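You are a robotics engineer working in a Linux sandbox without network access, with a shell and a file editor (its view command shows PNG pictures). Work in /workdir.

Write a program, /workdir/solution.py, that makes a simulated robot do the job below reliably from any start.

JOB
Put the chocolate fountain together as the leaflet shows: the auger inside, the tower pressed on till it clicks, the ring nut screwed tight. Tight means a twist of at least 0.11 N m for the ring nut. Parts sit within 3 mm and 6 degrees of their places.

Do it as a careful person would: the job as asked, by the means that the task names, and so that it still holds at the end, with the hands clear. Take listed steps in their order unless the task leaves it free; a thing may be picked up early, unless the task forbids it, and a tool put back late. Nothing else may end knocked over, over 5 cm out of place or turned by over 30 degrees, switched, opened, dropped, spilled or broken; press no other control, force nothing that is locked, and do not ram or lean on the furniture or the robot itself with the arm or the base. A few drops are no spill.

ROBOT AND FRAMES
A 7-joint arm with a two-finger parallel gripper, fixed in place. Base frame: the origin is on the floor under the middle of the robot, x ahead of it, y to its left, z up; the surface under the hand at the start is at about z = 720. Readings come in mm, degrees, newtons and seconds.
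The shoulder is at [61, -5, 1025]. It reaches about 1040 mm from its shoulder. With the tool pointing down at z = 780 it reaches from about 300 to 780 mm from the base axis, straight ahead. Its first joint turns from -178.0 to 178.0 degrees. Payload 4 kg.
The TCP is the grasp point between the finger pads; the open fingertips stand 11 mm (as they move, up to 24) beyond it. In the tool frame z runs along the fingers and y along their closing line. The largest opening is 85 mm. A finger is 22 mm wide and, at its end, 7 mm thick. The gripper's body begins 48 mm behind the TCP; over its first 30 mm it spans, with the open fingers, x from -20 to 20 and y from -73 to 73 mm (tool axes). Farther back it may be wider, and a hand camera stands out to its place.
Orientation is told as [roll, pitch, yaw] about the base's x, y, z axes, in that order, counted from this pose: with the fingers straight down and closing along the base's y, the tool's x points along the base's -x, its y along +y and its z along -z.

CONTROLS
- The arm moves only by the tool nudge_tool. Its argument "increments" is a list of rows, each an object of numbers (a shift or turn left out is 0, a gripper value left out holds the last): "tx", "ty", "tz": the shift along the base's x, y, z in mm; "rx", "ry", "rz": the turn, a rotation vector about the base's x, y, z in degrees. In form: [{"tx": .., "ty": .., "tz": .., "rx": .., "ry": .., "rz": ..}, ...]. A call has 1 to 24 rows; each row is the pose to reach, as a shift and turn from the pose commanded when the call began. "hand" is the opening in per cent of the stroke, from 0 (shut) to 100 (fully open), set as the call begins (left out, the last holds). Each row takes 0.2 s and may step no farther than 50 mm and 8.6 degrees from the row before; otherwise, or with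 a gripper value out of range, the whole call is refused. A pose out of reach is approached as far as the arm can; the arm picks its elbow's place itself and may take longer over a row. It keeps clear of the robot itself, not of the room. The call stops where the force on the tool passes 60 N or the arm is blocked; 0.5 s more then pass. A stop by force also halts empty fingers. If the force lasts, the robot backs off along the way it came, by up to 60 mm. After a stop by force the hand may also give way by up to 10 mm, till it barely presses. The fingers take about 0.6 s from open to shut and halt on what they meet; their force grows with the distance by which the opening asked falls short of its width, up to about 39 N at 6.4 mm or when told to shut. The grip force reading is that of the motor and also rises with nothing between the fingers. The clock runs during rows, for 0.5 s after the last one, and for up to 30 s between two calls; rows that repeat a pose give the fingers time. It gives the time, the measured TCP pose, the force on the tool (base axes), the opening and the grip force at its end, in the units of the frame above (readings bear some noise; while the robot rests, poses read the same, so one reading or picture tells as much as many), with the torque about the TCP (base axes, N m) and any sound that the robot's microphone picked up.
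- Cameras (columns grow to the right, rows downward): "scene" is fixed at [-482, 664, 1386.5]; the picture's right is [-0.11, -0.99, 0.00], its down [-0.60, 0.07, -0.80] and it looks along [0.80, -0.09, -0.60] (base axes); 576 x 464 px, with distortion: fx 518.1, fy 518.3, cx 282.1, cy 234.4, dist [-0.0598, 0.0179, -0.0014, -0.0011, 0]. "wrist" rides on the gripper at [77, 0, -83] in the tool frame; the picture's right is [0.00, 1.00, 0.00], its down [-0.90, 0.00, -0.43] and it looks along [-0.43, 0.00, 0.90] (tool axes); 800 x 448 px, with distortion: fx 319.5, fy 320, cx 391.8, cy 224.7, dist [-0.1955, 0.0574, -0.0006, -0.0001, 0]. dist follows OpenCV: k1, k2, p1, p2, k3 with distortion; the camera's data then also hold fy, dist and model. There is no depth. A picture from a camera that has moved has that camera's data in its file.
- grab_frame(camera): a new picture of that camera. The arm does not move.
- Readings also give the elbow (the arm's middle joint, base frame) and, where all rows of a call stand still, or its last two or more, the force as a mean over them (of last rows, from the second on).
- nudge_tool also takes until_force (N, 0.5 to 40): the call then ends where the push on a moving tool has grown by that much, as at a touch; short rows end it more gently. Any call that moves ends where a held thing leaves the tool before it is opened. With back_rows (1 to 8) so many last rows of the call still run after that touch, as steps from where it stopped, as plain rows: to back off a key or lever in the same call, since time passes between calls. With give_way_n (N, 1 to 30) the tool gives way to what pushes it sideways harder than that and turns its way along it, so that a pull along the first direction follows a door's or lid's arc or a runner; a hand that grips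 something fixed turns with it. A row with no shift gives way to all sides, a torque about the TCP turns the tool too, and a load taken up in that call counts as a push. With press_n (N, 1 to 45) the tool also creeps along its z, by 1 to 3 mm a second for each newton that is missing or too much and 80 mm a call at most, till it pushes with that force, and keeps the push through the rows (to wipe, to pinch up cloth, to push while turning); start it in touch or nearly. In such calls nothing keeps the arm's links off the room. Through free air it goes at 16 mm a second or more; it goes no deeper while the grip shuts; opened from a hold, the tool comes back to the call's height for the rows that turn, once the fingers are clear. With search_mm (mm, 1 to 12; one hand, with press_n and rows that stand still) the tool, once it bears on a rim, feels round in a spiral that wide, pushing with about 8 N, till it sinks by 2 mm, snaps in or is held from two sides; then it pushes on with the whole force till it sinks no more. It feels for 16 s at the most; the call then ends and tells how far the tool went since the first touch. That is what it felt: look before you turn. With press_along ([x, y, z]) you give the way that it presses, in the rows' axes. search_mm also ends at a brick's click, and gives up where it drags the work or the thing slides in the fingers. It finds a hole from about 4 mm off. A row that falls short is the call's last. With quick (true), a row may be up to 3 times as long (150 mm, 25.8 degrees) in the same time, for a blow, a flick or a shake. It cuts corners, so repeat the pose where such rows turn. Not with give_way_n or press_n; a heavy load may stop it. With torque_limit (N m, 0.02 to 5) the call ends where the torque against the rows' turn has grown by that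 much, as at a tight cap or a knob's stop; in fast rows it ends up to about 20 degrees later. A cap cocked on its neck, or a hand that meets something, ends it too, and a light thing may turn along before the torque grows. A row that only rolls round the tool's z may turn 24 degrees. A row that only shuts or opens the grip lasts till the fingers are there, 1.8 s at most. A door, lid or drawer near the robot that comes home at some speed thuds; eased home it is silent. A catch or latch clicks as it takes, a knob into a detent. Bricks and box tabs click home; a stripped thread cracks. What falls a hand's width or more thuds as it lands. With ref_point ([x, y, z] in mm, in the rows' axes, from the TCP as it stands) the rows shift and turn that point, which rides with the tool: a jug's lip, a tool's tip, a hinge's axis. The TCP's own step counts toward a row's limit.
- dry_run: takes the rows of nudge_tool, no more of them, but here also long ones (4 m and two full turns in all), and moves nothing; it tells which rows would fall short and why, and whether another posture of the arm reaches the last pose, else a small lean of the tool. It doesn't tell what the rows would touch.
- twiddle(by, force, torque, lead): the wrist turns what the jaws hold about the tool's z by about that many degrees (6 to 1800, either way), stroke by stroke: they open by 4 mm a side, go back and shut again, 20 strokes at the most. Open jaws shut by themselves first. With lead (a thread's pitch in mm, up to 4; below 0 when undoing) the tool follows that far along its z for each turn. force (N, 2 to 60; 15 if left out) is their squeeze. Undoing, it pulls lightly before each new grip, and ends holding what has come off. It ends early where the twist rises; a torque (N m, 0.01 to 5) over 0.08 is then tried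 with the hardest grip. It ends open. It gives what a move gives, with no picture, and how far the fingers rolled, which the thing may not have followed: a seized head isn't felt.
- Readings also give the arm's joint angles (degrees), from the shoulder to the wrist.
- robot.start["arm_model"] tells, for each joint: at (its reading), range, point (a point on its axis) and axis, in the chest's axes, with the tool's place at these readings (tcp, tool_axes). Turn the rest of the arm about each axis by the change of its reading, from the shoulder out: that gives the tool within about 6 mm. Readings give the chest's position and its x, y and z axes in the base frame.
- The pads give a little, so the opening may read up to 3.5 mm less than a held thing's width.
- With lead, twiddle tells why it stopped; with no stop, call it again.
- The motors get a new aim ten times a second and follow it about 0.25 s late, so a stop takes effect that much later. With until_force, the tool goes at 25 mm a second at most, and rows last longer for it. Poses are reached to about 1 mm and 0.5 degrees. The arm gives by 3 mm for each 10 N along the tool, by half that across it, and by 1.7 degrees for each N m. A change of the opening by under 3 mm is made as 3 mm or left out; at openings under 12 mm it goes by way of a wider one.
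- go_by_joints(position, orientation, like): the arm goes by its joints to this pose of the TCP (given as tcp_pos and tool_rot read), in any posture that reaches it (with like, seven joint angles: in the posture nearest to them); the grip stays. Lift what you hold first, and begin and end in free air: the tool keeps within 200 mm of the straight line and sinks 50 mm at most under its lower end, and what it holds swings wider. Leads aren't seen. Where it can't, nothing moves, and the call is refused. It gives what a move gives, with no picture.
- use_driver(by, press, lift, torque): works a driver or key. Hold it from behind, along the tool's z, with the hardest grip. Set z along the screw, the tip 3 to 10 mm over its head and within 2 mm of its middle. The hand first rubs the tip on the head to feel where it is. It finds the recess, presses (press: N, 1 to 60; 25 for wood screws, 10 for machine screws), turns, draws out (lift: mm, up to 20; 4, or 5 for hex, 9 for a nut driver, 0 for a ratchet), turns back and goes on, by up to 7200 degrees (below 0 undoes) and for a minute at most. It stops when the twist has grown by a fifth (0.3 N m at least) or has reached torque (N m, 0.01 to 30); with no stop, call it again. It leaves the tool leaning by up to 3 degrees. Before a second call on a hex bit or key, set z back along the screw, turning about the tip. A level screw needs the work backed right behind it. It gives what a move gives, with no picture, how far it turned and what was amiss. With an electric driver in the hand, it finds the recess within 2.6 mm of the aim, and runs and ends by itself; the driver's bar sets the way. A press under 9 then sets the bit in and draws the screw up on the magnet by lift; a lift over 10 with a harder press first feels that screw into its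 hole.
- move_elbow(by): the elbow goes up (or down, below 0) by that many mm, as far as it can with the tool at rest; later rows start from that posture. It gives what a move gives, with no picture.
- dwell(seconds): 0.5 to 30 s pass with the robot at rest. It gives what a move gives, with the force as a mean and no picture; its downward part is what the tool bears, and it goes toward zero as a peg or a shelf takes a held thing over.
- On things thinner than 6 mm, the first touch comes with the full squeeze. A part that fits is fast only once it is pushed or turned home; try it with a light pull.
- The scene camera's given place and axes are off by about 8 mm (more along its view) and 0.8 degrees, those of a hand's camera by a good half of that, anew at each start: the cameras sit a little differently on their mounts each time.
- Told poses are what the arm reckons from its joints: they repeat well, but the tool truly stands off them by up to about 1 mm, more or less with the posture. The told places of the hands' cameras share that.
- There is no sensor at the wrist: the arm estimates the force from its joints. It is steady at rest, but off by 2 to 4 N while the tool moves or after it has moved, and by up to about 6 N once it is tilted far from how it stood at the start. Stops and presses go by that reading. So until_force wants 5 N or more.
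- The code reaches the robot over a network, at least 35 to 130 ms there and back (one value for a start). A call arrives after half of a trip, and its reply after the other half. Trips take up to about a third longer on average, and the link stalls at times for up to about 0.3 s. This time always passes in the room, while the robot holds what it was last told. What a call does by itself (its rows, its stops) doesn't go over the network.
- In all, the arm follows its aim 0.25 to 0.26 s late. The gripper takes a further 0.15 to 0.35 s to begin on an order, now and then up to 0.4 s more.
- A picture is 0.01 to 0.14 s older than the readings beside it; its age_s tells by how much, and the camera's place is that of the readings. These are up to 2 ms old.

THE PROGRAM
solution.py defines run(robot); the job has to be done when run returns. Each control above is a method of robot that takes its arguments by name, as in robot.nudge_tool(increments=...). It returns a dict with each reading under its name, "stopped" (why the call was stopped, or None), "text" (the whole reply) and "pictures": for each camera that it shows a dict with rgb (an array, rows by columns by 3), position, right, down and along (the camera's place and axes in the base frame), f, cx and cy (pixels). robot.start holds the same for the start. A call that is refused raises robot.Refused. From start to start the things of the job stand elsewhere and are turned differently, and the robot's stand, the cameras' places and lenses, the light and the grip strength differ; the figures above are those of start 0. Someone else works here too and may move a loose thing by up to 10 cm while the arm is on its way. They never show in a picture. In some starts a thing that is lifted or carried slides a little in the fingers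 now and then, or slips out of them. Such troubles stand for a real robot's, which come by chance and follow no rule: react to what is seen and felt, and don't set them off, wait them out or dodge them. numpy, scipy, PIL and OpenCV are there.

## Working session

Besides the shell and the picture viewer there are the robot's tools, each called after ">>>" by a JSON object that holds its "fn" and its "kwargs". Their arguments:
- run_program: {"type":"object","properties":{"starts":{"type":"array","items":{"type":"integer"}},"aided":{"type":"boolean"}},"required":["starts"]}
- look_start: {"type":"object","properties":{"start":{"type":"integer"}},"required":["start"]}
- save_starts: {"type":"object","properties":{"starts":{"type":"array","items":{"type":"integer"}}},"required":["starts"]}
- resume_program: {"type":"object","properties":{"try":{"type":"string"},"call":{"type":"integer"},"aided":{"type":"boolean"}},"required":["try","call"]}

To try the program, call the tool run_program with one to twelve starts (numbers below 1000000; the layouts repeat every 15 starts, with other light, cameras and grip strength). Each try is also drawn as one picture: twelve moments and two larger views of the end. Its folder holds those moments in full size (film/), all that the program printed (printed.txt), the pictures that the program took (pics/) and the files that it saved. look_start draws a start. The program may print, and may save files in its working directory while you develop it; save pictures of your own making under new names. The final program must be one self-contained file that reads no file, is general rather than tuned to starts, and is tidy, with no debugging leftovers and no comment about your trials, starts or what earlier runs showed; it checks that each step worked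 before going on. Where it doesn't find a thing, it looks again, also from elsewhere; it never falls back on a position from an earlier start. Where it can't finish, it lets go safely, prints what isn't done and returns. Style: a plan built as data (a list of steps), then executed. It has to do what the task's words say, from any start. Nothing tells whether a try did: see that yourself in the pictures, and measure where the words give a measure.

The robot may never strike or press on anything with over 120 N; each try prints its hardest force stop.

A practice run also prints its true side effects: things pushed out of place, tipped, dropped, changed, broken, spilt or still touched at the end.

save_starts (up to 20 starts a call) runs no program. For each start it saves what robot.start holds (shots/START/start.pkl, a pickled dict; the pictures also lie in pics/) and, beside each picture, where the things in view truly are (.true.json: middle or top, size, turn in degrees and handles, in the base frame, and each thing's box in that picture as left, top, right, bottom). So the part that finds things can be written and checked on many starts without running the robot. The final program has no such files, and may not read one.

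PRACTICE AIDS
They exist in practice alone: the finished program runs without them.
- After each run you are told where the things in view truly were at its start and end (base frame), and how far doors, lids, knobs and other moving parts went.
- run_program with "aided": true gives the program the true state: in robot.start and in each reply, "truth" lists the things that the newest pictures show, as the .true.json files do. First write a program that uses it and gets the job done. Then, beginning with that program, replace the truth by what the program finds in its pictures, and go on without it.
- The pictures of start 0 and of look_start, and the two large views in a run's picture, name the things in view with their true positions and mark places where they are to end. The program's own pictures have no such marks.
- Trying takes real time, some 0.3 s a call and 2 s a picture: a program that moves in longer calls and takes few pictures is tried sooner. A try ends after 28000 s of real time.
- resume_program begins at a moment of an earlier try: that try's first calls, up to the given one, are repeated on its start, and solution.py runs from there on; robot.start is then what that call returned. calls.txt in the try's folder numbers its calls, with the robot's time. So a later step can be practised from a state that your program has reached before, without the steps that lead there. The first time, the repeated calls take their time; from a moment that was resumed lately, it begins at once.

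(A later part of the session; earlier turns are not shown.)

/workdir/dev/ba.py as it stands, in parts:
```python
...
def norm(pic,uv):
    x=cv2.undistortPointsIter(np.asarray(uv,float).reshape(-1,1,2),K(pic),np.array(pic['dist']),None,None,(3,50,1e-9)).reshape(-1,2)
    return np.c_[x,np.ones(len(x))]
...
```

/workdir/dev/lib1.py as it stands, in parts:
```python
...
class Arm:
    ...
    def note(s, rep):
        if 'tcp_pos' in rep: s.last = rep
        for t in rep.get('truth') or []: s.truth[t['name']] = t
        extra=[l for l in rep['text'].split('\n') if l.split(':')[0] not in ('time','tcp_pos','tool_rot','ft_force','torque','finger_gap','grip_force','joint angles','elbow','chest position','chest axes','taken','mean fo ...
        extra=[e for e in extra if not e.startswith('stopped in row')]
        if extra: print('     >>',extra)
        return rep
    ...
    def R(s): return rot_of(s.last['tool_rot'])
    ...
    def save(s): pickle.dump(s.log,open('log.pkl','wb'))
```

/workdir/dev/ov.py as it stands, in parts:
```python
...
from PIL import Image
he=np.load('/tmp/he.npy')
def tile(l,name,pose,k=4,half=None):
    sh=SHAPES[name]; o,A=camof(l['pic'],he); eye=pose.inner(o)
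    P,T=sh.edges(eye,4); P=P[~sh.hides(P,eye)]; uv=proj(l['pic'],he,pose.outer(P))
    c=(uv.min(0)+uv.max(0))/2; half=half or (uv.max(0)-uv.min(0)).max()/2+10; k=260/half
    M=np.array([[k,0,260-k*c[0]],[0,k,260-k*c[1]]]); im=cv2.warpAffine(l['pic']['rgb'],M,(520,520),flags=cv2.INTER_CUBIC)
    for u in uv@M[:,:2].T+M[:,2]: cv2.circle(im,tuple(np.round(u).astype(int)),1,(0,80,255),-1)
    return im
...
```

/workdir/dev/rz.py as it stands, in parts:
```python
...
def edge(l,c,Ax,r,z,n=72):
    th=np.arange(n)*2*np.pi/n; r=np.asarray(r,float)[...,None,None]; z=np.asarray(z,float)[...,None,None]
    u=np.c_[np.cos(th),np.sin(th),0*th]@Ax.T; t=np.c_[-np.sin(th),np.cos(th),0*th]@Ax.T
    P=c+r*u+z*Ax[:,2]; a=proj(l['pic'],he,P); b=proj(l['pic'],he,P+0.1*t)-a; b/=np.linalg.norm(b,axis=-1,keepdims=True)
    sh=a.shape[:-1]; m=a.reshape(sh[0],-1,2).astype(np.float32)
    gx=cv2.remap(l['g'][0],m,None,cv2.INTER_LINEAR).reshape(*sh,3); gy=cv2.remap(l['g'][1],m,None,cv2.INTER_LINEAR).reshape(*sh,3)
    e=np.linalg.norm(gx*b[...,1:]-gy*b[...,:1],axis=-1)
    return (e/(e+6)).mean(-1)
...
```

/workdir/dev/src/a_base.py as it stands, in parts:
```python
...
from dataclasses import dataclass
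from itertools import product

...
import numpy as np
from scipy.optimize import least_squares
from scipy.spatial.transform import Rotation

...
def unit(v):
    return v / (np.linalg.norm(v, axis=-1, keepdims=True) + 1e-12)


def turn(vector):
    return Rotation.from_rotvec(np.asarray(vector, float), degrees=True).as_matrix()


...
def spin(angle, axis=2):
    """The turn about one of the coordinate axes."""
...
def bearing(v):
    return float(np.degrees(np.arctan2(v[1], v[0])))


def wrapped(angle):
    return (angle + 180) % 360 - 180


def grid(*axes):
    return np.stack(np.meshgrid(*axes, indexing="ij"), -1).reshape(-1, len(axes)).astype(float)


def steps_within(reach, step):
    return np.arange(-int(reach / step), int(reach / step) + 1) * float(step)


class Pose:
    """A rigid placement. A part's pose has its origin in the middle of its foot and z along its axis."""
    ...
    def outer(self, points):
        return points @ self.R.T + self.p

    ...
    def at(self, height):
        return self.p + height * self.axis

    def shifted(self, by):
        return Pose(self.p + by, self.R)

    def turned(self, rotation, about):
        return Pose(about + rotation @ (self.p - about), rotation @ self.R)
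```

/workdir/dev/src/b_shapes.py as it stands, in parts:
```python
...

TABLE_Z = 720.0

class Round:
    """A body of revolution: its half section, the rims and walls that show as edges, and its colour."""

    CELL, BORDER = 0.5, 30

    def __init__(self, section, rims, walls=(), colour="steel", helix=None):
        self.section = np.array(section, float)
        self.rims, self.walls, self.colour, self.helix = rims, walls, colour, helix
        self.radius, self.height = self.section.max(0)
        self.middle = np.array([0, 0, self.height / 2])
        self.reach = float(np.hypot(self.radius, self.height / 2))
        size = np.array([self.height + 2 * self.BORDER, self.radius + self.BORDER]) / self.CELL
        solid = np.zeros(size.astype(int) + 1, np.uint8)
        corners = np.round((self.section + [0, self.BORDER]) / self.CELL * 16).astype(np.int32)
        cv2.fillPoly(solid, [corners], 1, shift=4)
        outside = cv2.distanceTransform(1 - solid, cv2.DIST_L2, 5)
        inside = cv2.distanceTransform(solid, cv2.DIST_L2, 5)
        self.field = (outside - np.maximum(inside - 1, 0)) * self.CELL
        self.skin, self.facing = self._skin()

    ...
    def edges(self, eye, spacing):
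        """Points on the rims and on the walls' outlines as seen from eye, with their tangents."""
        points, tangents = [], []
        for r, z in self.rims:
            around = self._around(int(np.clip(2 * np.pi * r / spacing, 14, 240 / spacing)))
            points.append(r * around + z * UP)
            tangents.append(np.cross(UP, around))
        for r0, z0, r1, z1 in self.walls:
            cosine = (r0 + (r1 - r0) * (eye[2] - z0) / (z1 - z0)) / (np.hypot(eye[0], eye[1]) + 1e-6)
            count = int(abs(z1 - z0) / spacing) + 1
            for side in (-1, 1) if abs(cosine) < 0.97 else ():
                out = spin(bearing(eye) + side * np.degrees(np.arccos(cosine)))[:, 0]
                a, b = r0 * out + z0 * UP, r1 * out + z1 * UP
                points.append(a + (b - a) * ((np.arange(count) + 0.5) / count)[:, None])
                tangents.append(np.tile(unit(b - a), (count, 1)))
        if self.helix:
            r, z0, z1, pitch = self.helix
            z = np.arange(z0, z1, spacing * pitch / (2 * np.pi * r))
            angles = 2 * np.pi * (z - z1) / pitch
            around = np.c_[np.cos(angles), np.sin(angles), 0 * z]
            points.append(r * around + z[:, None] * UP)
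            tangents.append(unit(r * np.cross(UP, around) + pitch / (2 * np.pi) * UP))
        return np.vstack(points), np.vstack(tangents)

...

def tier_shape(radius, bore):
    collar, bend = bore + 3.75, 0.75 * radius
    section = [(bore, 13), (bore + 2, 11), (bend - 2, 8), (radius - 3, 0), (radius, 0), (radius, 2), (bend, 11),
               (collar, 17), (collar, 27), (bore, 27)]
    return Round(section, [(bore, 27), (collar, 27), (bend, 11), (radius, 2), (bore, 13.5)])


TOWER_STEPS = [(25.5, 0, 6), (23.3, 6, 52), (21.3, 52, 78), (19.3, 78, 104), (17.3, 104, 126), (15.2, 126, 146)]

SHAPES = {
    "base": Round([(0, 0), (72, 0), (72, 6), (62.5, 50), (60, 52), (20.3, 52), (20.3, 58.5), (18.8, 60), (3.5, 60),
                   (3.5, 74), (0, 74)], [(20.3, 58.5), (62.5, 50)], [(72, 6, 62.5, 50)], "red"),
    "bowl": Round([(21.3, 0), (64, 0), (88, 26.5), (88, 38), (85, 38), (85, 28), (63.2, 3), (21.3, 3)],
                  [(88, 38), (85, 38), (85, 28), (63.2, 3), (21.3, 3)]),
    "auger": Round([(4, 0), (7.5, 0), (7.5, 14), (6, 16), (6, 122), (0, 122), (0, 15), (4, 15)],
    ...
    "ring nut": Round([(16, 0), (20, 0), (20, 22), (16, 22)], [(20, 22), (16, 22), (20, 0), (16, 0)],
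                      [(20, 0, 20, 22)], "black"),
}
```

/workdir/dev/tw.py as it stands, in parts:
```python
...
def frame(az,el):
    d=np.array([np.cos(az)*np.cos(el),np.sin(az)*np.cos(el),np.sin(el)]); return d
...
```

View /tmp/m.png

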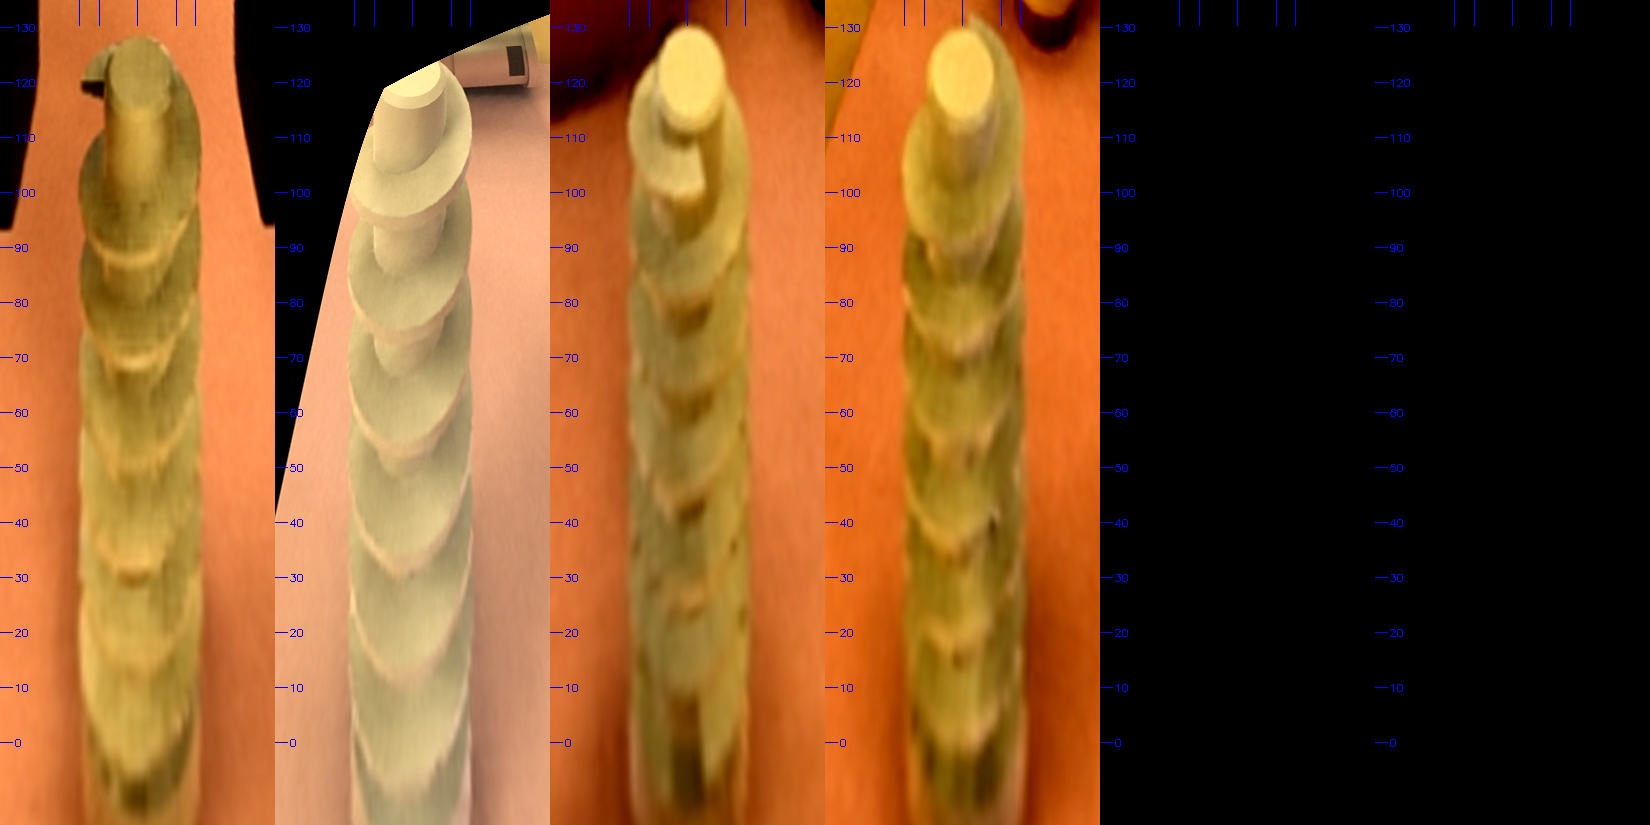

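```bash
cd /workdir; python3 - <<'E'
import re
p='dev/src/b_shapes.py'; s=open(p).read()
s=s.replace('''    def __init__(self, section, rims, walls=(), colour="steel", helix=None):''','''    def __init__(self, section, rims, walls=()):''')
s=s.replace('''        self.rims, self.walls, self.colour, self.helix = rims, walls, colour, helix''','''        self.rims, self.walls = rims, walls''')
s=s.replace('its half section, the rims and walls that show as edges, and its colour.','its half section, and the rims and walls that show as edges.')
i=s.index('        if self.helix:'); j=s.index('        return np.vstack(points), np.vstack(tangents)')
s=s[:i]+s[j:]
s=s.replace('''[(72, 6, 62.5, 50)], "red"),''','''[(72, 6, 62.5, 50)]),''')
i=s.index('    "auger"'); j=s.index('    "tower"')
s=s[:i]+'''    "auger": Round([(4, 0), (10.5, 0), (10.5, 122), (0, 122), (0, 15), (4, 15)],
                   [(6, 122), (10.5, 1)], [(10.5, 0, 10.5, 108)]),
'''+s[j:]
s=s.replace('''[(20, 0, 20, 22)], "black"),''','''[(20, 0, 20, 22)]),
    "peg": Round([(0, 0), (10, 0), (10, 14), (0, 14)], [(10, 14)]),
    "pin": Round([(0, 0), (3, 0), (3, 12), (0, 12)], [(3, 12)]),
    "board": Block(slab(150, -320, 320, -6), slab(150, -320, 320, 0), border(slab(150, -320, 320, 0))),
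    "leaflet": leaflet_shape(),''')
s=s.replace('''def tier_shape''','''class Block:
    """A convex body between two four-cornered faces, with the lines that show on it as edges."""

    def __init__(self, near, far, lines=(), spacing=5.0):
        self.corners = np.array([near, far], float).reshape(2, 2, 2, 3)
        flat = self.corners.reshape(-1, 3)
        self.planes = np.unique(ConvexHull(flat).equations.round(5), axis=0)
        self.lines = np.array(lines, float)
        self.middle = flat.mean(0)
        self.reach = float(np.linalg.norm(flat - self.middle, axis=1).max())
        lengths = [np.linalg.norm(np.diff(self.corners, axis=k), axis=-1).max() for k in range(3)]
        shares = grid(*[np.linspace(0, 1, int(length / spacing) + 2) for length in lengths])
        shares = shares[(shares % 1 == 0).any(1)]
        self.skin = np.einsum("ni,nj,nk,ijkd->nd", *[np.c_[1 - share, share] for share in shares.T], self.corners)

    def distance(self, points):
        return (points @ self.planes[:, :3].T + self.planes[:, 3]).max(-1)

    def edges(self, eye, spacing):
        points, tangents = [], []
        for a, b in self.lines:
            count = int(np.linalg.norm(b - a) / (3 * spacing)) + 1
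            points.append(a + (b - a) * ((np.arange(count) + 0.5) / count)[:, None])
            tangents.append(np.tile(unit(b - a), (count, 1)))
        return np.vstack(points), np.vstack(tangents)

    def hides(self, points, eye):
        here = points @ self.planes[:, :3].T + self.planes[:, 3] + 0.3
        there = eye @ self.planes[:, :3].T + self.planes[:, 3] + 0.3
        crossing = here / np.where(here == there, -1e-9, here - there)
        enters = np.where(there < here, crossing, 0).max(1)
        leaves = np.where(there < here, 1, crossing).min(1)
        return np.maximum(enters, 0) < np.minimum(leaves, 1)


def face(x0, x1, y0, y1, z):
    return [(x0, y0, z), (x0, y1, z), (x1, y0, z), (x1, y1, z)]


def border(corners):
    return [(corners[i], corners[j]) for i, j in ((0, 1), (1, 3), (3, 2), (2, 0))]


def leaflet_shape():
    """An A3 card that leans back on its stand. The origin is under the middle of its front edge."""
    def on_card(across, up):
        return up * np.sin(np.radians(27)), across, up * np.cos(np.radians(27))

    back, _, top = on_card(0, 297)
    card = [on_card(across, up) for up in (0, 297) for across in (-210, 210)]
    return Block(face(0, 193, -210, 210, 0), face(back, back + 3, -210, 210, top), border(card), 30)


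def tier_shape''')
s=s.replace('slab(150, -320, 320,','face(-150, 150, -320, 320,')
s=s.replace('''    "board": Block(face(-150, 150, -320, 320, -6), face(-150, 150, -320, 320, 0), border(face(-150, 150, -320, 320, 0))),''','''    "board": Block(face(-150, 150, -320, 320, -6), BOARD_TOP, border(BOARD_TOP), 100),''')
s=s.replace('TOWER_STEPS = ','BOARD_TOP = face(-150, 150, -320, 320, 0)\nTOWER_STEPS = ')
s=s.replace('TABLE_Z = 720.0','TABLE_Z, BOARD_Z = 720.0, 726.0')
open(p,'w').write(s)
p='dev/src/a_base.py'; s=open(p).read()
s=s.replace('from scipy.optimize import least_squares\n','from scipy.spatial import ConvexHull\n')
open(p,'w').write(s)
E
cat > dev/src/c_vision.py <<'E'


# ---------------------------------------------------------------- pictures

def sample(image, pixels):
    """The image's values at these pixels; zero outside of it."""
    flat = pixels.reshape(-1, 2).astype(np.float32)
    padded = np.resize(flat, (len(flat) // 1024 + 1, 1024, 2))
    values = cv2.remap(image, padded, None, cv2.INTER_LINEAR)
    return values.reshape((-1,) + image.shape[2:])[:len(flat)].reshape(pixels.shape[:-1] + image.shape[2:])


def doubled(normals):
    """A direction without its sign, as the vector of twice its angle."""
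    return np.stack([normals[..., 0] ** 2 - normals[..., 1] ** 2, 2 * normals[..., 0] * normals[..., 1]], -1)


class View:
    """A picture, its camera, and the colours and edges in it. Covers are the parts of the hand in view."""

    def __init__(self, picture, mount=Pose(), covers=()):
        axes = np.array([picture["right"], picture["down"], picture["along"]]).T
        self.told = Pose(picture["position"], Rotation.from_matrix(axes).as_matrix())
        self.camera, self.covers = self.told @ mount, list(covers)
        self.focal = np.array([picture["f"], picture["fy"]])
        self.centre = np.array([picture["cx"], picture["cy"]])
        self.distortion = np.array(picture["dist"], float)
        self.size = np.array(picture["rgb"].shape[1::-1])
        red, green, blue = np.moveaxis(np.log(picture["rgb"].astype(np.float32) + 20), 2, 0)
        self.light = 0.35 * red + 0.5 * green + 0.15 * blue
        self.redness = cv2.GaussianBlur(red - green, None, 1.0)
        self.pinkness = cv2.GaussianBlur(red + blue - 2 * green, None, 1.0)
        self.edges = self._edges(np.dstack([self.light, 2.5 * (red - green), 0.8 * (green - blue)]))
        strength = np.linalg.norm(self.edges, axis=2, keepdims=True)
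        self.faint = float(max(2.5 * np.percentile(strength, 35), 0.012))
        self.outline = cv2.resize(self.edges * strength / (strength ** 2 + self.faint ** 2), tuple(self.size),
                                  interpolation=cv2.INTER_AREA)

    @staticmethod
    def _edges(channels):
        """At twice the resolution: each edge's doubled normal, as long as the edge is strong."""
        large = cv2.GaussianBlur(cv2.resize(channels, None, fx=2, fy=2, interpolation=cv2.INTER_CUBIC), None, 1.0)
        large[..., 1:] = cv2.GaussianBlur(large[..., 1:], None, 1.2)
        slopes = np.stack([cv2.Scharr(large, -1, *order, scale=1 / 16) for order in ((1, 0), (0, 1))], -1)
        tensor = doubled(slopes).sum(2)
        return tensor / np.sqrt(np.linalg.norm(tensor, axis=2, keepdims=True) + 1e-9)

    def project(self, points):
        local = self.camera.inner(points)
        x, y = np.moveaxis(local[..., :2] / np.maximum(local[..., 2:], 1.0), -1, 0)
        k1, k2, p1, p2, k3 = self.distortion
        rr = np.minimum(x * x + y * y, 3.5)
        scale = 1 + rr * (k1 + rr * (k2 + rr * k3))
        return self.centre + self.focal * np.stack([x * scale + 2 * p1 * x * y + p2 * (rr + 2 * x * x),
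                                                    y * scale + 2 * p2 * x * y + p1 * (rr + 2 * y * y)], -1)

    def sees(self, points, bodies=()):
        """Which of the points are in the picture, and hidden neither by the hand nor by the bodies."""
        pixels = self.project(points)
        seen = (pixels > 3).all(1) & (pixels < self.size - 4).all(1) & (self.camera.inner(points)[:, 2] > 20)
        for shape, pose in list(bodies) + self.covers:
            if seen.any():
                seen[seen] = ~shape.hides(pose.inner(points[seen]), pose.inner(self.camera.p))
        return seen

    def trace(self, shape, pose, bodies, pixels_apart):
        """The visible points of a body's edges, their normals in the picture, and their share of its outline."""
        eye = pose.inner(self.camera.p)
        spacing = max(pixels_apart * np.linalg.norm(eye - shape.middle) / self.focal[0], 1.0)
        points, tangents = shape.edges(eye, spacing)
        facing = ~shape.hides(points, eye)
        points, tangents = pose.outer(points[facing]), tangents[facing] @ pose.R.T
        seen = self.sees(points, bodies)
        points, tangents = points[seen], tangents[seen]
        along = unit(self.project(points + 0.1 * tangents) - self.project(points))
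        return points, np.c_[along[:, 1], -along[:, 0]], seen.sum() / max(len(seen), 1)

    def snap(self, pixels, normals, reach):
        """How far along its normal the likeliest edge lies from each pixel, and how clear that edge is."""
        offsets = steps_within(1.5 * reach + 0.5, 0.25)
        lines = pixels[:, None] + offsets[:, None] * normals[:, None]
        edges = sample(self.edges, 2 * lines + 0.5)
        length = np.linalg.norm(edges, axis=2) + 1e-9
        profile = length * np.maximum((edges * doubled(normals)[:, None]).sum(2) / length, 0) ** 3
        before, here, after = profile[:, :-2], profile[:, 1:-1], profile[:, 2:]
        clarity = np.where((here > before) & (here >= after), here ** 2 / (here ** 2 + self.faint ** 2), 0)
        best = np.arange(len(pixels)), (clarity * here ** 0.3 * np.exp(-0.5 * (offsets[1:-1] / reach) ** 2)).argmax(1)
        vertex = (after - before)[best] / (2 * (2 * here - before - after)[best] + 1e-9)
        return offsets[1:-1][best[1]] + 0.25 * np.clip(vertex, -1, 1), clarity[best]


def bodies_of(world, without=()):
    return [(SHAPES[name], pose) for name, pose in world.items() if name not in without]


def scan(name, pose, shifts, views, world):
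    """How well the pictures' edges follow the body's outline at each of these shifts from the pose."""
    total, weight = np.zeros(len(shifts)), 0.3
    for view in views:
        points, normals, share = view.trace(SHAPES[name], pose, bodies_of(world, [name]), 5)
        if share > 0.2:
            found = sample(view.outline, view.project(points + shifts[:, None]))
            total += share * np.einsum("spd,pd->s", found, doubled(normals)) / len(points)
            weight += share
    return total / weight


def support(name, pose, views, world):
    """The share of the body's visible outline that lies on edges, and how much of the outline is in view."""
    total = weight = 0.0
    for view in views:
        points, normals, share = view.trace(SHAPES[name], pose, bodies_of(world, [name]), 3)
        if share > 0.1:
            offsets, clarity = view.snap(view.project(points), normals, 1.0)
            total += share * np.mean(clarity * np.exp(-0.5 * (offsets / 0.8) ** 2))
            weight += share
    return total / max(weight, 1e-6), weight


def fit(world, slacks, views, reach=2.5, axes=np.eye(3), drift=0.0, mount=None):
    """Moves the bodies named in slacks onto the pictures' edges, and returns the world with their new poses.

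    A slack tells how far a body may be off: three shifts along the axes, then three turns about them.
    With drift, each camera is shifted too, by about so much. With the wrist camera's mount, that is refined too,
    and returned second.
    """
    world, names = dict(world), list(slacks)
    first_view, first_mount = 6 * len(names), 6 * len(names) + 3 * len(views)
    slack = np.r_[np.ravel([slacks[name] for name in names]), [drift] * 3 * len(views),
                  [0] * 6 if mount is None else [5, 5, 5, 0.7, 0.7, 0.7]] + 1e-4
    moved, shifts = np.zeros(len(slack)), [view.camera.p - (view.told @ mount).p if mount else 0 for view in views]
    for width in np.geomspace(reach, 0.8, 5):
        rows, misses, weights = [np.zeros((0, len(slack)))], [[]], [[]]
        for (i, name), (k, view) in product(enumerate(names), enumerate(views)):
            pose, camera = world[name], view.camera
            points, normals, _ = view.trace(SHAPES[name], pose, bodies_of(world, [name]), 3)
            if len(points) < 5:
                continue
            pixels = view.project(points)
            offsets, clarity = view.snap(pixels, normals, width)
            slope = np.einsum("dpc,pc->pd", view.project(points + 0.1 * np.eye(3)[:, None]) - pixels, normals) / 0.1
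            row = np.zeros((len(points), len(slack)))
            row[:, 6 * i:6 * i + 3] = slope @ axes
            row[:, 6 * i + 3:6 * i + 6] = np.radians(np.cross(points - pose.outer(SHAPES[name].middle), slope)) @ axes
            row[:, first_view + 3 * k:first_view + 3 * k + 3] = -slope
            row[:, first_mount:] = -np.c_[slope @ camera.R, np.radians(np.cross(points - camera.p, slope)) @ camera.R]
            rows.append(row), misses.append(offsets), weights.append(clarity)
        rows, misses, weights = np.vstack(rows), np.concatenate(misses), np.concatenate(weights)
        step = np.zeros(len(slack))
        for scale in np.array([1, 0.7, 0.5, 0.5]) * width:
            weighted = rows.T * (weights / (1 + ((rows @ step - misses) / scale) ** 2) ** 2)
            step = np.linalg.solve(weighted @ rows + np.diag(slack ** -2), weighted @ misses - moved * slack ** -2)
        moved += step
        for name, change in zip(names, step[:first_view].reshape(-1, 6)):
            middle = world[name].outer(SHAPES[name].middle)
            world[name] = world[name].turned(turn(axes @ change[3:]), middle).shifted(axes @ change[:3])
        remount = Pose(step[-6:-3], turn(step[-3:]))
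        for view, change in zip(views, step[first_view:first_mount].reshape(-1, 3)):
            view.camera = (view.camera @ remount).shifted(change)
        mount = mount and mount @ remount
    return (world, mount) if mount else world
E
sed -i 's/    moved, shifts = np.zeros(len(slack)), .*/    moved = np.zeros(len(slack))/' dev/src/c_vision.py
cat > dev/src/d_hand.py <<'E'


# ---------------------------------------------------------------- the robot's shape and joints

SHOULDER = np.array([60.0, 0.0, 1024.9])
UPPER_ARM, FOREARM, HAND_LENGTH = 420.8, 314.3, 309.5
JOINT_LOW = np.array([-170, -120, -170, 6, -170, -113, -171])
JOINT_HIGH = np.array([170, 120, 170, 141, 170, 113, 171])
TOOL_DOWN = np.diag([-1.0, 1.0, -1.0])
LENS = Pose([77, 0, -83], spin(-25.5, 1))
OPEN = 85.0


def fingertip(gap):
    """How far the fingertips stand beyond the TCP."""
    return 11 + 0.93 * (np.sqrt(57.15 ** 2 - (gap / 2 - 4.9) ** 2) - 43.04)


@lru_cache(None)
def fingers(gap, margin=0.0):
    """The two pads and then their links, in the tool frame."""
    tip, inner = fingertip(gap), gap / 2

    def slice_of(side, half_width, y0, y1, z):
        return face(-half_width - margin, half_width + margin, side * (y0 - margin / 2), side * (y1 + margin), z)

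    pieces = [((11, inner, inner + 7, tip + margin), (11, inner, inner + 7, tip - 16), 3.5),
              ((11, inner, inner + 8, tip - 16), (11, inner, inner + 15, tip - 38), 5),
              ((14, inner + 1, inner + 19, tip - 38), (14, inner + 1, inner + 32, tip - 50), 7),
              ((19.5, inner + 1, inner + 14, tip - 40), (19.5, 6, 25, -78), 7),
              ((14, inner + 12, inner + 32, tip - 50), (14, 30, 50 + 0.27 * gap, -92), 10)]
    return [Block(slice_of(side, *near), slice_of(side, *far), spacing=spacing)
            for near, far, spacing in pieces for side in (-1, 1)]


HAND_BODY = [Block(face(-20, 20, -36, 36, -62), face(-34, 34, -43, 43, -92), spacing=9),
             Block(face(-38, 38, -40, 40, -92), face(-44, 44, -44, 44, -140), spacing=14),
             Block(LENS.outer(np.array(face(-22, 22, -22, 22, 2))), LENS.outer(np.array(face(-22, 22, -22, 22, -32))),
                   spacing=7),
             Block(face(-64, 100, -15, 15, -100), face(-64, 100, -15, 15, -135), spacing=14),
             Block(face(-46, 90, -48, 48, -135), face(-46, 90, -48, 48, -178), spacing=20),
             Block(face(-46, 46, -46, 46, -178), face(-48, 48, -55, 55, -355), spacing=28)]


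@lru_cache(None)
def hand_points(gap):
    return np.vstack([block.skin for block in fingers(gap) + HAND_BODY])


def joints_for(tool):
    """The joint angles that reach a tool pose with the elbow up, or None."""
    wrist = tool.at(-HAND_LENGTH) - SHOULDER
    cosine = (wrist @ wrist - UPPER_ARM ** 2 - FOREARM ** 2) / (2 * UPPER_ARM * FOREARM)
    if abs(cosine) > 1:
        return None
    elbow, heading = np.degrees(np.arccos(cosine)), bearing(wrist)
    lift = bearing([wrist[2], np.hypot(*wrist[:2])]) - bearing([UPPER_ARM + FOREARM * cosine,
                                                                FOREARM * np.sqrt(1 - cosine ** 2)])
    rest = (spin(heading) @ spin(lift + elbow, 1)).T @ tool.R @ spin(180)
    roll = bearing(rest[:, 2])
    roll = wrapped(roll + 180) if abs(roll) > 125 else roll
    rest = spin(-roll) @ rest
    bend = bearing([rest[2, 2], rest[0, 2]])
    joints = np.array([heading, lift, 0, elbow, -roll, bend, -bearing((spin(-bend, 1) @ rest)[:, 0])])
    return joints if ((JOINT_LOW <= joints) & (joints <= JOINT_HIGH)).all() else None


def tool_at(joints):
    upper = spin(joints[0]) @ spin(joints[1], 1)
    fore = upper @ spin(-joints[2]) @ spin(joints[3], 1)
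    hand = fore @ spin(-joints[4]) @ spin(joints[5], 1) @ spin(180 - joints[6])
    return Pose(SHOULDER + UPPER_ARM * upper[:, 2] + FOREARM * fore[:, 2] + HAND_LENGTH * hand[:, 2], hand)
E
sed -i 's/^from itertools import product/from functools import lru_cache\nfrom itertools import product/' dev/src/a_base.py
cat > dev/load.py <<'E'
import glob,pickle,sys,time
for _f in sorted(glob.glob('/workdir/dev/src/*.py')): exec(compile(open(_f).read(),_f,'exec'))
from PIL import Image
np.set_printoptions(suppress=True,precision=2,linewidth=200)
def log_of(run): return pickle.load(open(glob.glob(f'/workdir/runs/{run}*')[0]+'/log.pkl','rb'))
def view_of(l,mount=Pose()):
    tool=Pose(l['p'],l['R']); cov=[(b,tool) for b in fingers(round(l['gap']),2.0)+HAND_BODY[:1]] if l['cam']=='wrist' else []
    v=View(l['pic'],mount if l['cam']=='wrist' else Pose(),cov); v.rgb=l['pic']['rgb']; v.tool=tool; return v
def overlay(v,world,names=None,k=1.0,box=None,dot=1):
    x0,y0,x1,y1=box or (0,0,*v.size); M=np.array([[k,0,-k*x0],[0,k,-k*y0]])
    im=cv2.warpAffine(v.rgb,M,(int(k*(x1-x0)),int(k*(y1-y0))),flags=cv2.INTER_CUBIC)
    for n in names or world:
        P,N,s=v.trace(SHAPES[n],world[n],bodies_of(world,[n]),4)
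        for u in v.project(P)@M[:,:2].T+M[:,2]: cv2.circle(im,tuple(np.round(u*8).astype(int)),8*dot-3,(0,80,255),-1,cv2.LINE_AA,3)
    return im
def zoom(v,world,n,size=420,names=None):
    P,N,s=v.trace(SHAPES[n],world[n],[],4)
    if len(P)==0: return np.zeros((size,size,3),np.uint8)
    uv=v.project(P); c=(uv.min(0)+uv.max(0))/2; h=(uv.max(0)-uv.min(0)).max()/2+10
    im=overlay(v,world,names or [n],size/2/h,(c[0]-h,c[1]-h,c[0]+h,c[1]+h)); return cv2.resize(im,(size,size))
def sheet(ims,cols,out='/tmp/m.png'):
    h=max(i.shape[0] for i in ims); w=max(i.shape[1] for i in ims); W=np.zeros((h*((len(ims)+cols-1)//cols),w*cols,3),np.uint8)
    for j,i in enumerate(ims): W[j//cols*h:j//cols*h+i.shape[0],j%cols*w:j%cols*w+i.shape[1]]=i
    Image.fromarray(W).save(out)
TRUE={'fountain base':'base','fountain bowl':'bowl','fountain tower':'tower','chocolate fountain kit board':'board','chocolate fountain leaflet':'leaflet'}
E
cat > /tmp/a.py <<'E'
exec(open('/workdir/dev/load.py').read())
L=log_of('004'); L5=log_of('005')
print({k:(v['centre'],v['yaw'],v['tilt']) for k,v in L[-1]['truth'].items()})
for l in L[:3]:
    q=joints_for(Pose(l['p'],l['R'])); print(q, None if q is None else (tool_at(q).p-l['p'],np.abs(tool_at(q).R-l['R']).max()))
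he=np.load('/tmp/he.npy'); mount=Pose(he[:3],turn(he[3:]))
ims=[]
for l in L5[1:5]:
    t=time.time(); v=view_of(l,mount); print(time.time()-t,v.faint)
    u=grid(np.arange(2,800,5),np.arange(2,448,5)); K=np.array([[v.focal[0],0,v.centre[0]],[0,v.focal[1],v.centre[1]],[0,0,1]])
    d=cv2.undistortPointsIter(u.reshape(-1,1,2),K,v.distortion,None,None,(3,40,1e-8)).reshape(-1,2); P=v.camera.outer(np.c_[d,np.ones(len(d))]*300)
    im=v.rgb.copy()
    for x in u[~v.sees(P)].astype(int): im[x[1],x[0]]=(0,255,255); im[x[1]+1,x[0]]=(0,255,255)
    ims.append(im[180:])
v=view_of(L[0],mount); ims.append((np.linalg.norm(v.outline,axis=2)[...,None].repeat(3,2)*255).astype(np.uint8)[:380])
v=view_of(L[38],mount); ims.append((np.linalg.norm(v.outline,axis=2)[...,None].repeat(3,2)*255).astype(np.uint8)[:380])
sheet(ims,2); print(len(hand_points(50)))
E
python3 /tmp/a.py
```

```text
Traceback (most recent call last):
  File "/tmp/a.py", line 3, in <module>
    print({k:(v['centre'],v['yaw'],v['tilt']) for k,v in L[-1]['truth'].items()})
                          ~^^^^^^^
KeyError: 'yaw'
```

View /tmp/m.png

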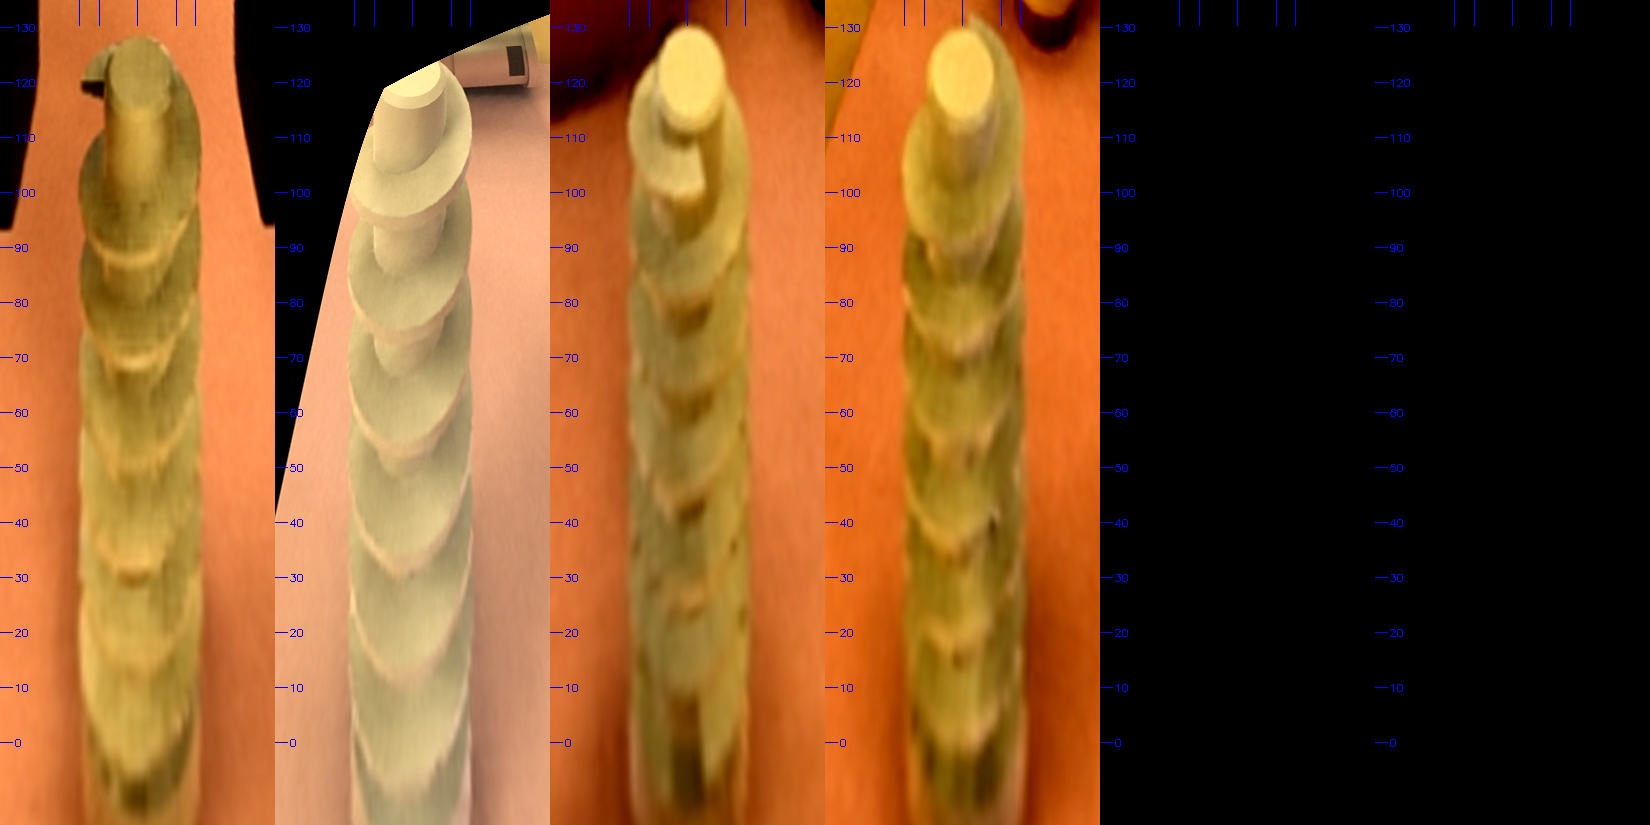

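```bash
cd /workdir; sed -i "s/v\['yaw'\],v\['tilt'\]/v.get('yaw'),v.get('tilt')/" /tmp/a.py; python3 /tmp/a.py
```

```text
{'crown': ([440.0, 479.0, 731.0], 151.0, 0), 'fountain bowl': ([625.0, 425.0, 745.0], -90.0, 0), 'auger': ([670.0, 70.0, 787.0], -80.0, 0), 'large tier': ([468.0, -52.0, 739.0], -83.0, 0), 'medium tier': ([495.0, 340.0, 739.0], -90.0, 0), 'small tier': ([451.0, 143.0, 739.0], -25.0, 0), 'fountain tower': ([677.0, -77.0, 748.0], -54.0, 94), 'ring nut': ([738.0, 179.0, 735.0], -97.0, 13), 'fountain base': ([625.0, 220.0, 763.0], -90.0, 0), 'chocolate fountain kit board': ([580.0, 220.0, 730.0], -90.0, 0), 'chocolate fountain leaflet': ([924.0, 194.0, 853.0], -99.0, 0), 'teal class t-shirt': ([753.0, 784.0, 752.0], None, None)}
[23.76 32.99  0.   68.32  0.95 68.73 -4.25] (array([0., 0., 0.]), np.float64(2.7755575615628914e-16))
[ 13.6   24.17   0.    85.4   -1.34  60.56 -72.79] (array([-0.,  0.,  0.]), np.float64(3.3306690738754696e-16))
[  20.8    12.83    0.    105.32    0.37   51.8  -161.1 ] (array([-0.,  0.,  0.]), np.float64(6.661338147750939e-16))
0.2579772472381592 0.02335687354207039Traceback (most recent call last):
  File "/tmp/a.py", line 13, in <module>
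    for x in u[~v.sees(P)].astype(int): im[x[1],x[0]]=(0,255,255); im[x[1]+1,x[0]]=(0,255,255)
                                                                   ~~^^^^^^^^^^^^^
IndexError: index 448 is out of bounds for axis 0 with size 448
```

```bash
cd /workdir; sed -i "s/im\[x\[1\]+1,x\[0\]\]/im[x[1]-1,x[0]]/" /tmp/a.py; python3 /tmp/a.py | tail -5
```

```text
[  20.8    12.83    0.    105.32    0.37   51.8  -161.1 ] (array([-0.,  0.,  0.]), np.float64(6.661338147750939e-16))
0.2445540428161621 0.02335687354207039
0.19651436805725098 0.024278072640299797
0.17510342597961426 0.02372637577354908
0.1721785068511963 0.024842943996191025Traceback (most recent call last):
  File "/tmp/a.py", line 15, in <module>
    v=view_of(L[0],mount); ims.append((np.linalg.norm(v.outline,axis=2)[...,None].repeat(3,2)*255).astype(np.uint8)[:380])
  File "<string>", line 7, in view_of
KeyError: 'cam'
```

View /tmp/m.png

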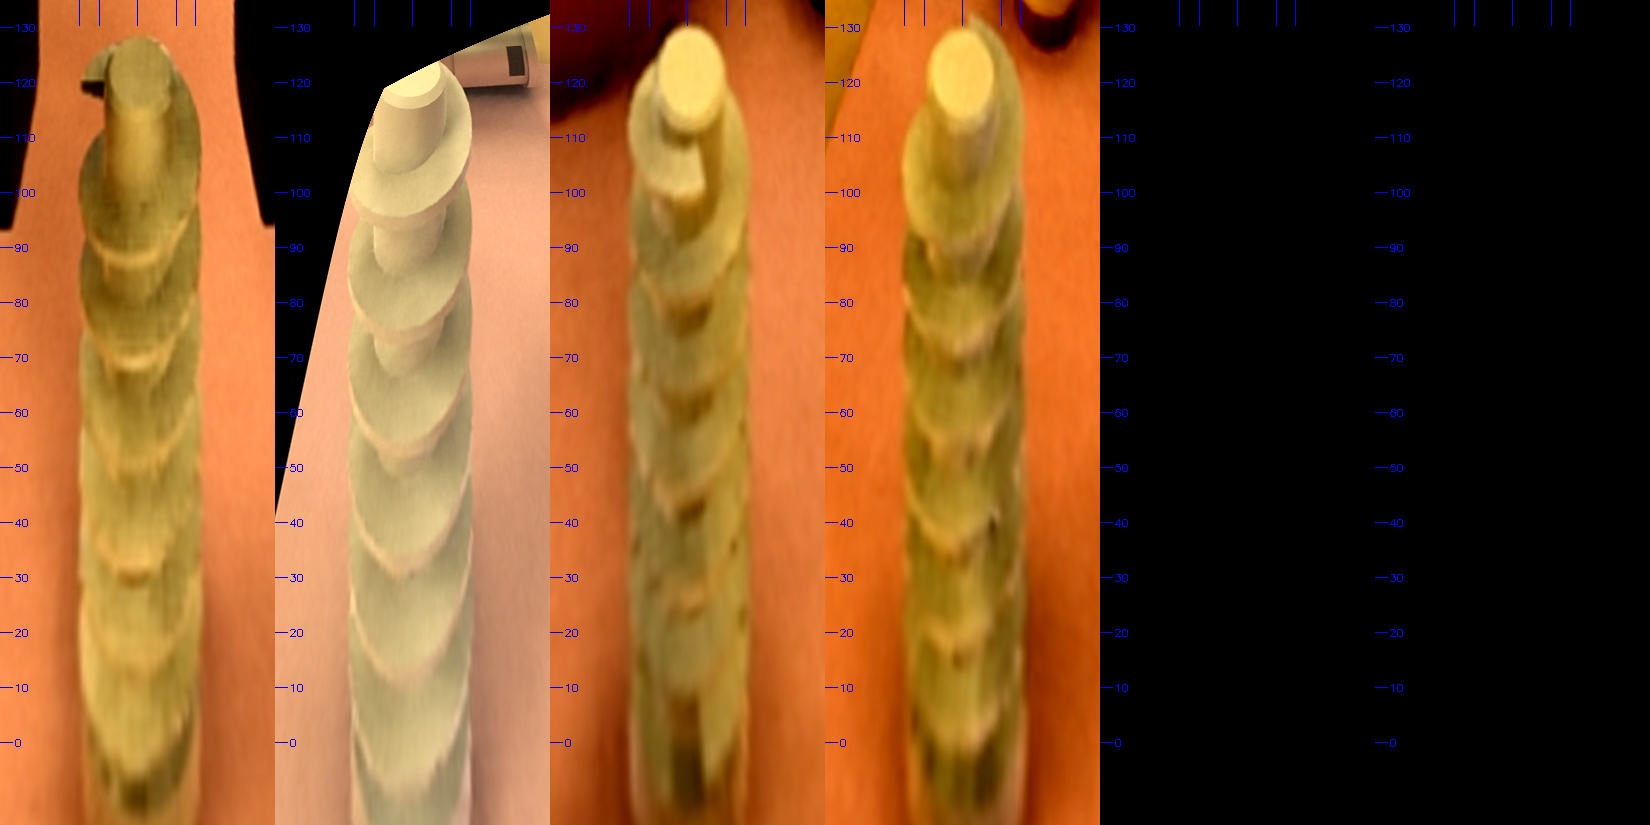

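```bash
cd /workdir; sed -i "s/l\['cam'\]=='wrist'/l.get('cam','wrist')=='wrist'/g; s/l\['gap'\]/l.get('gap',85)/" dev/load.py; rm /tmp/m.png; python3 /tmp/a.py | tail -1
```

```text
2636
```

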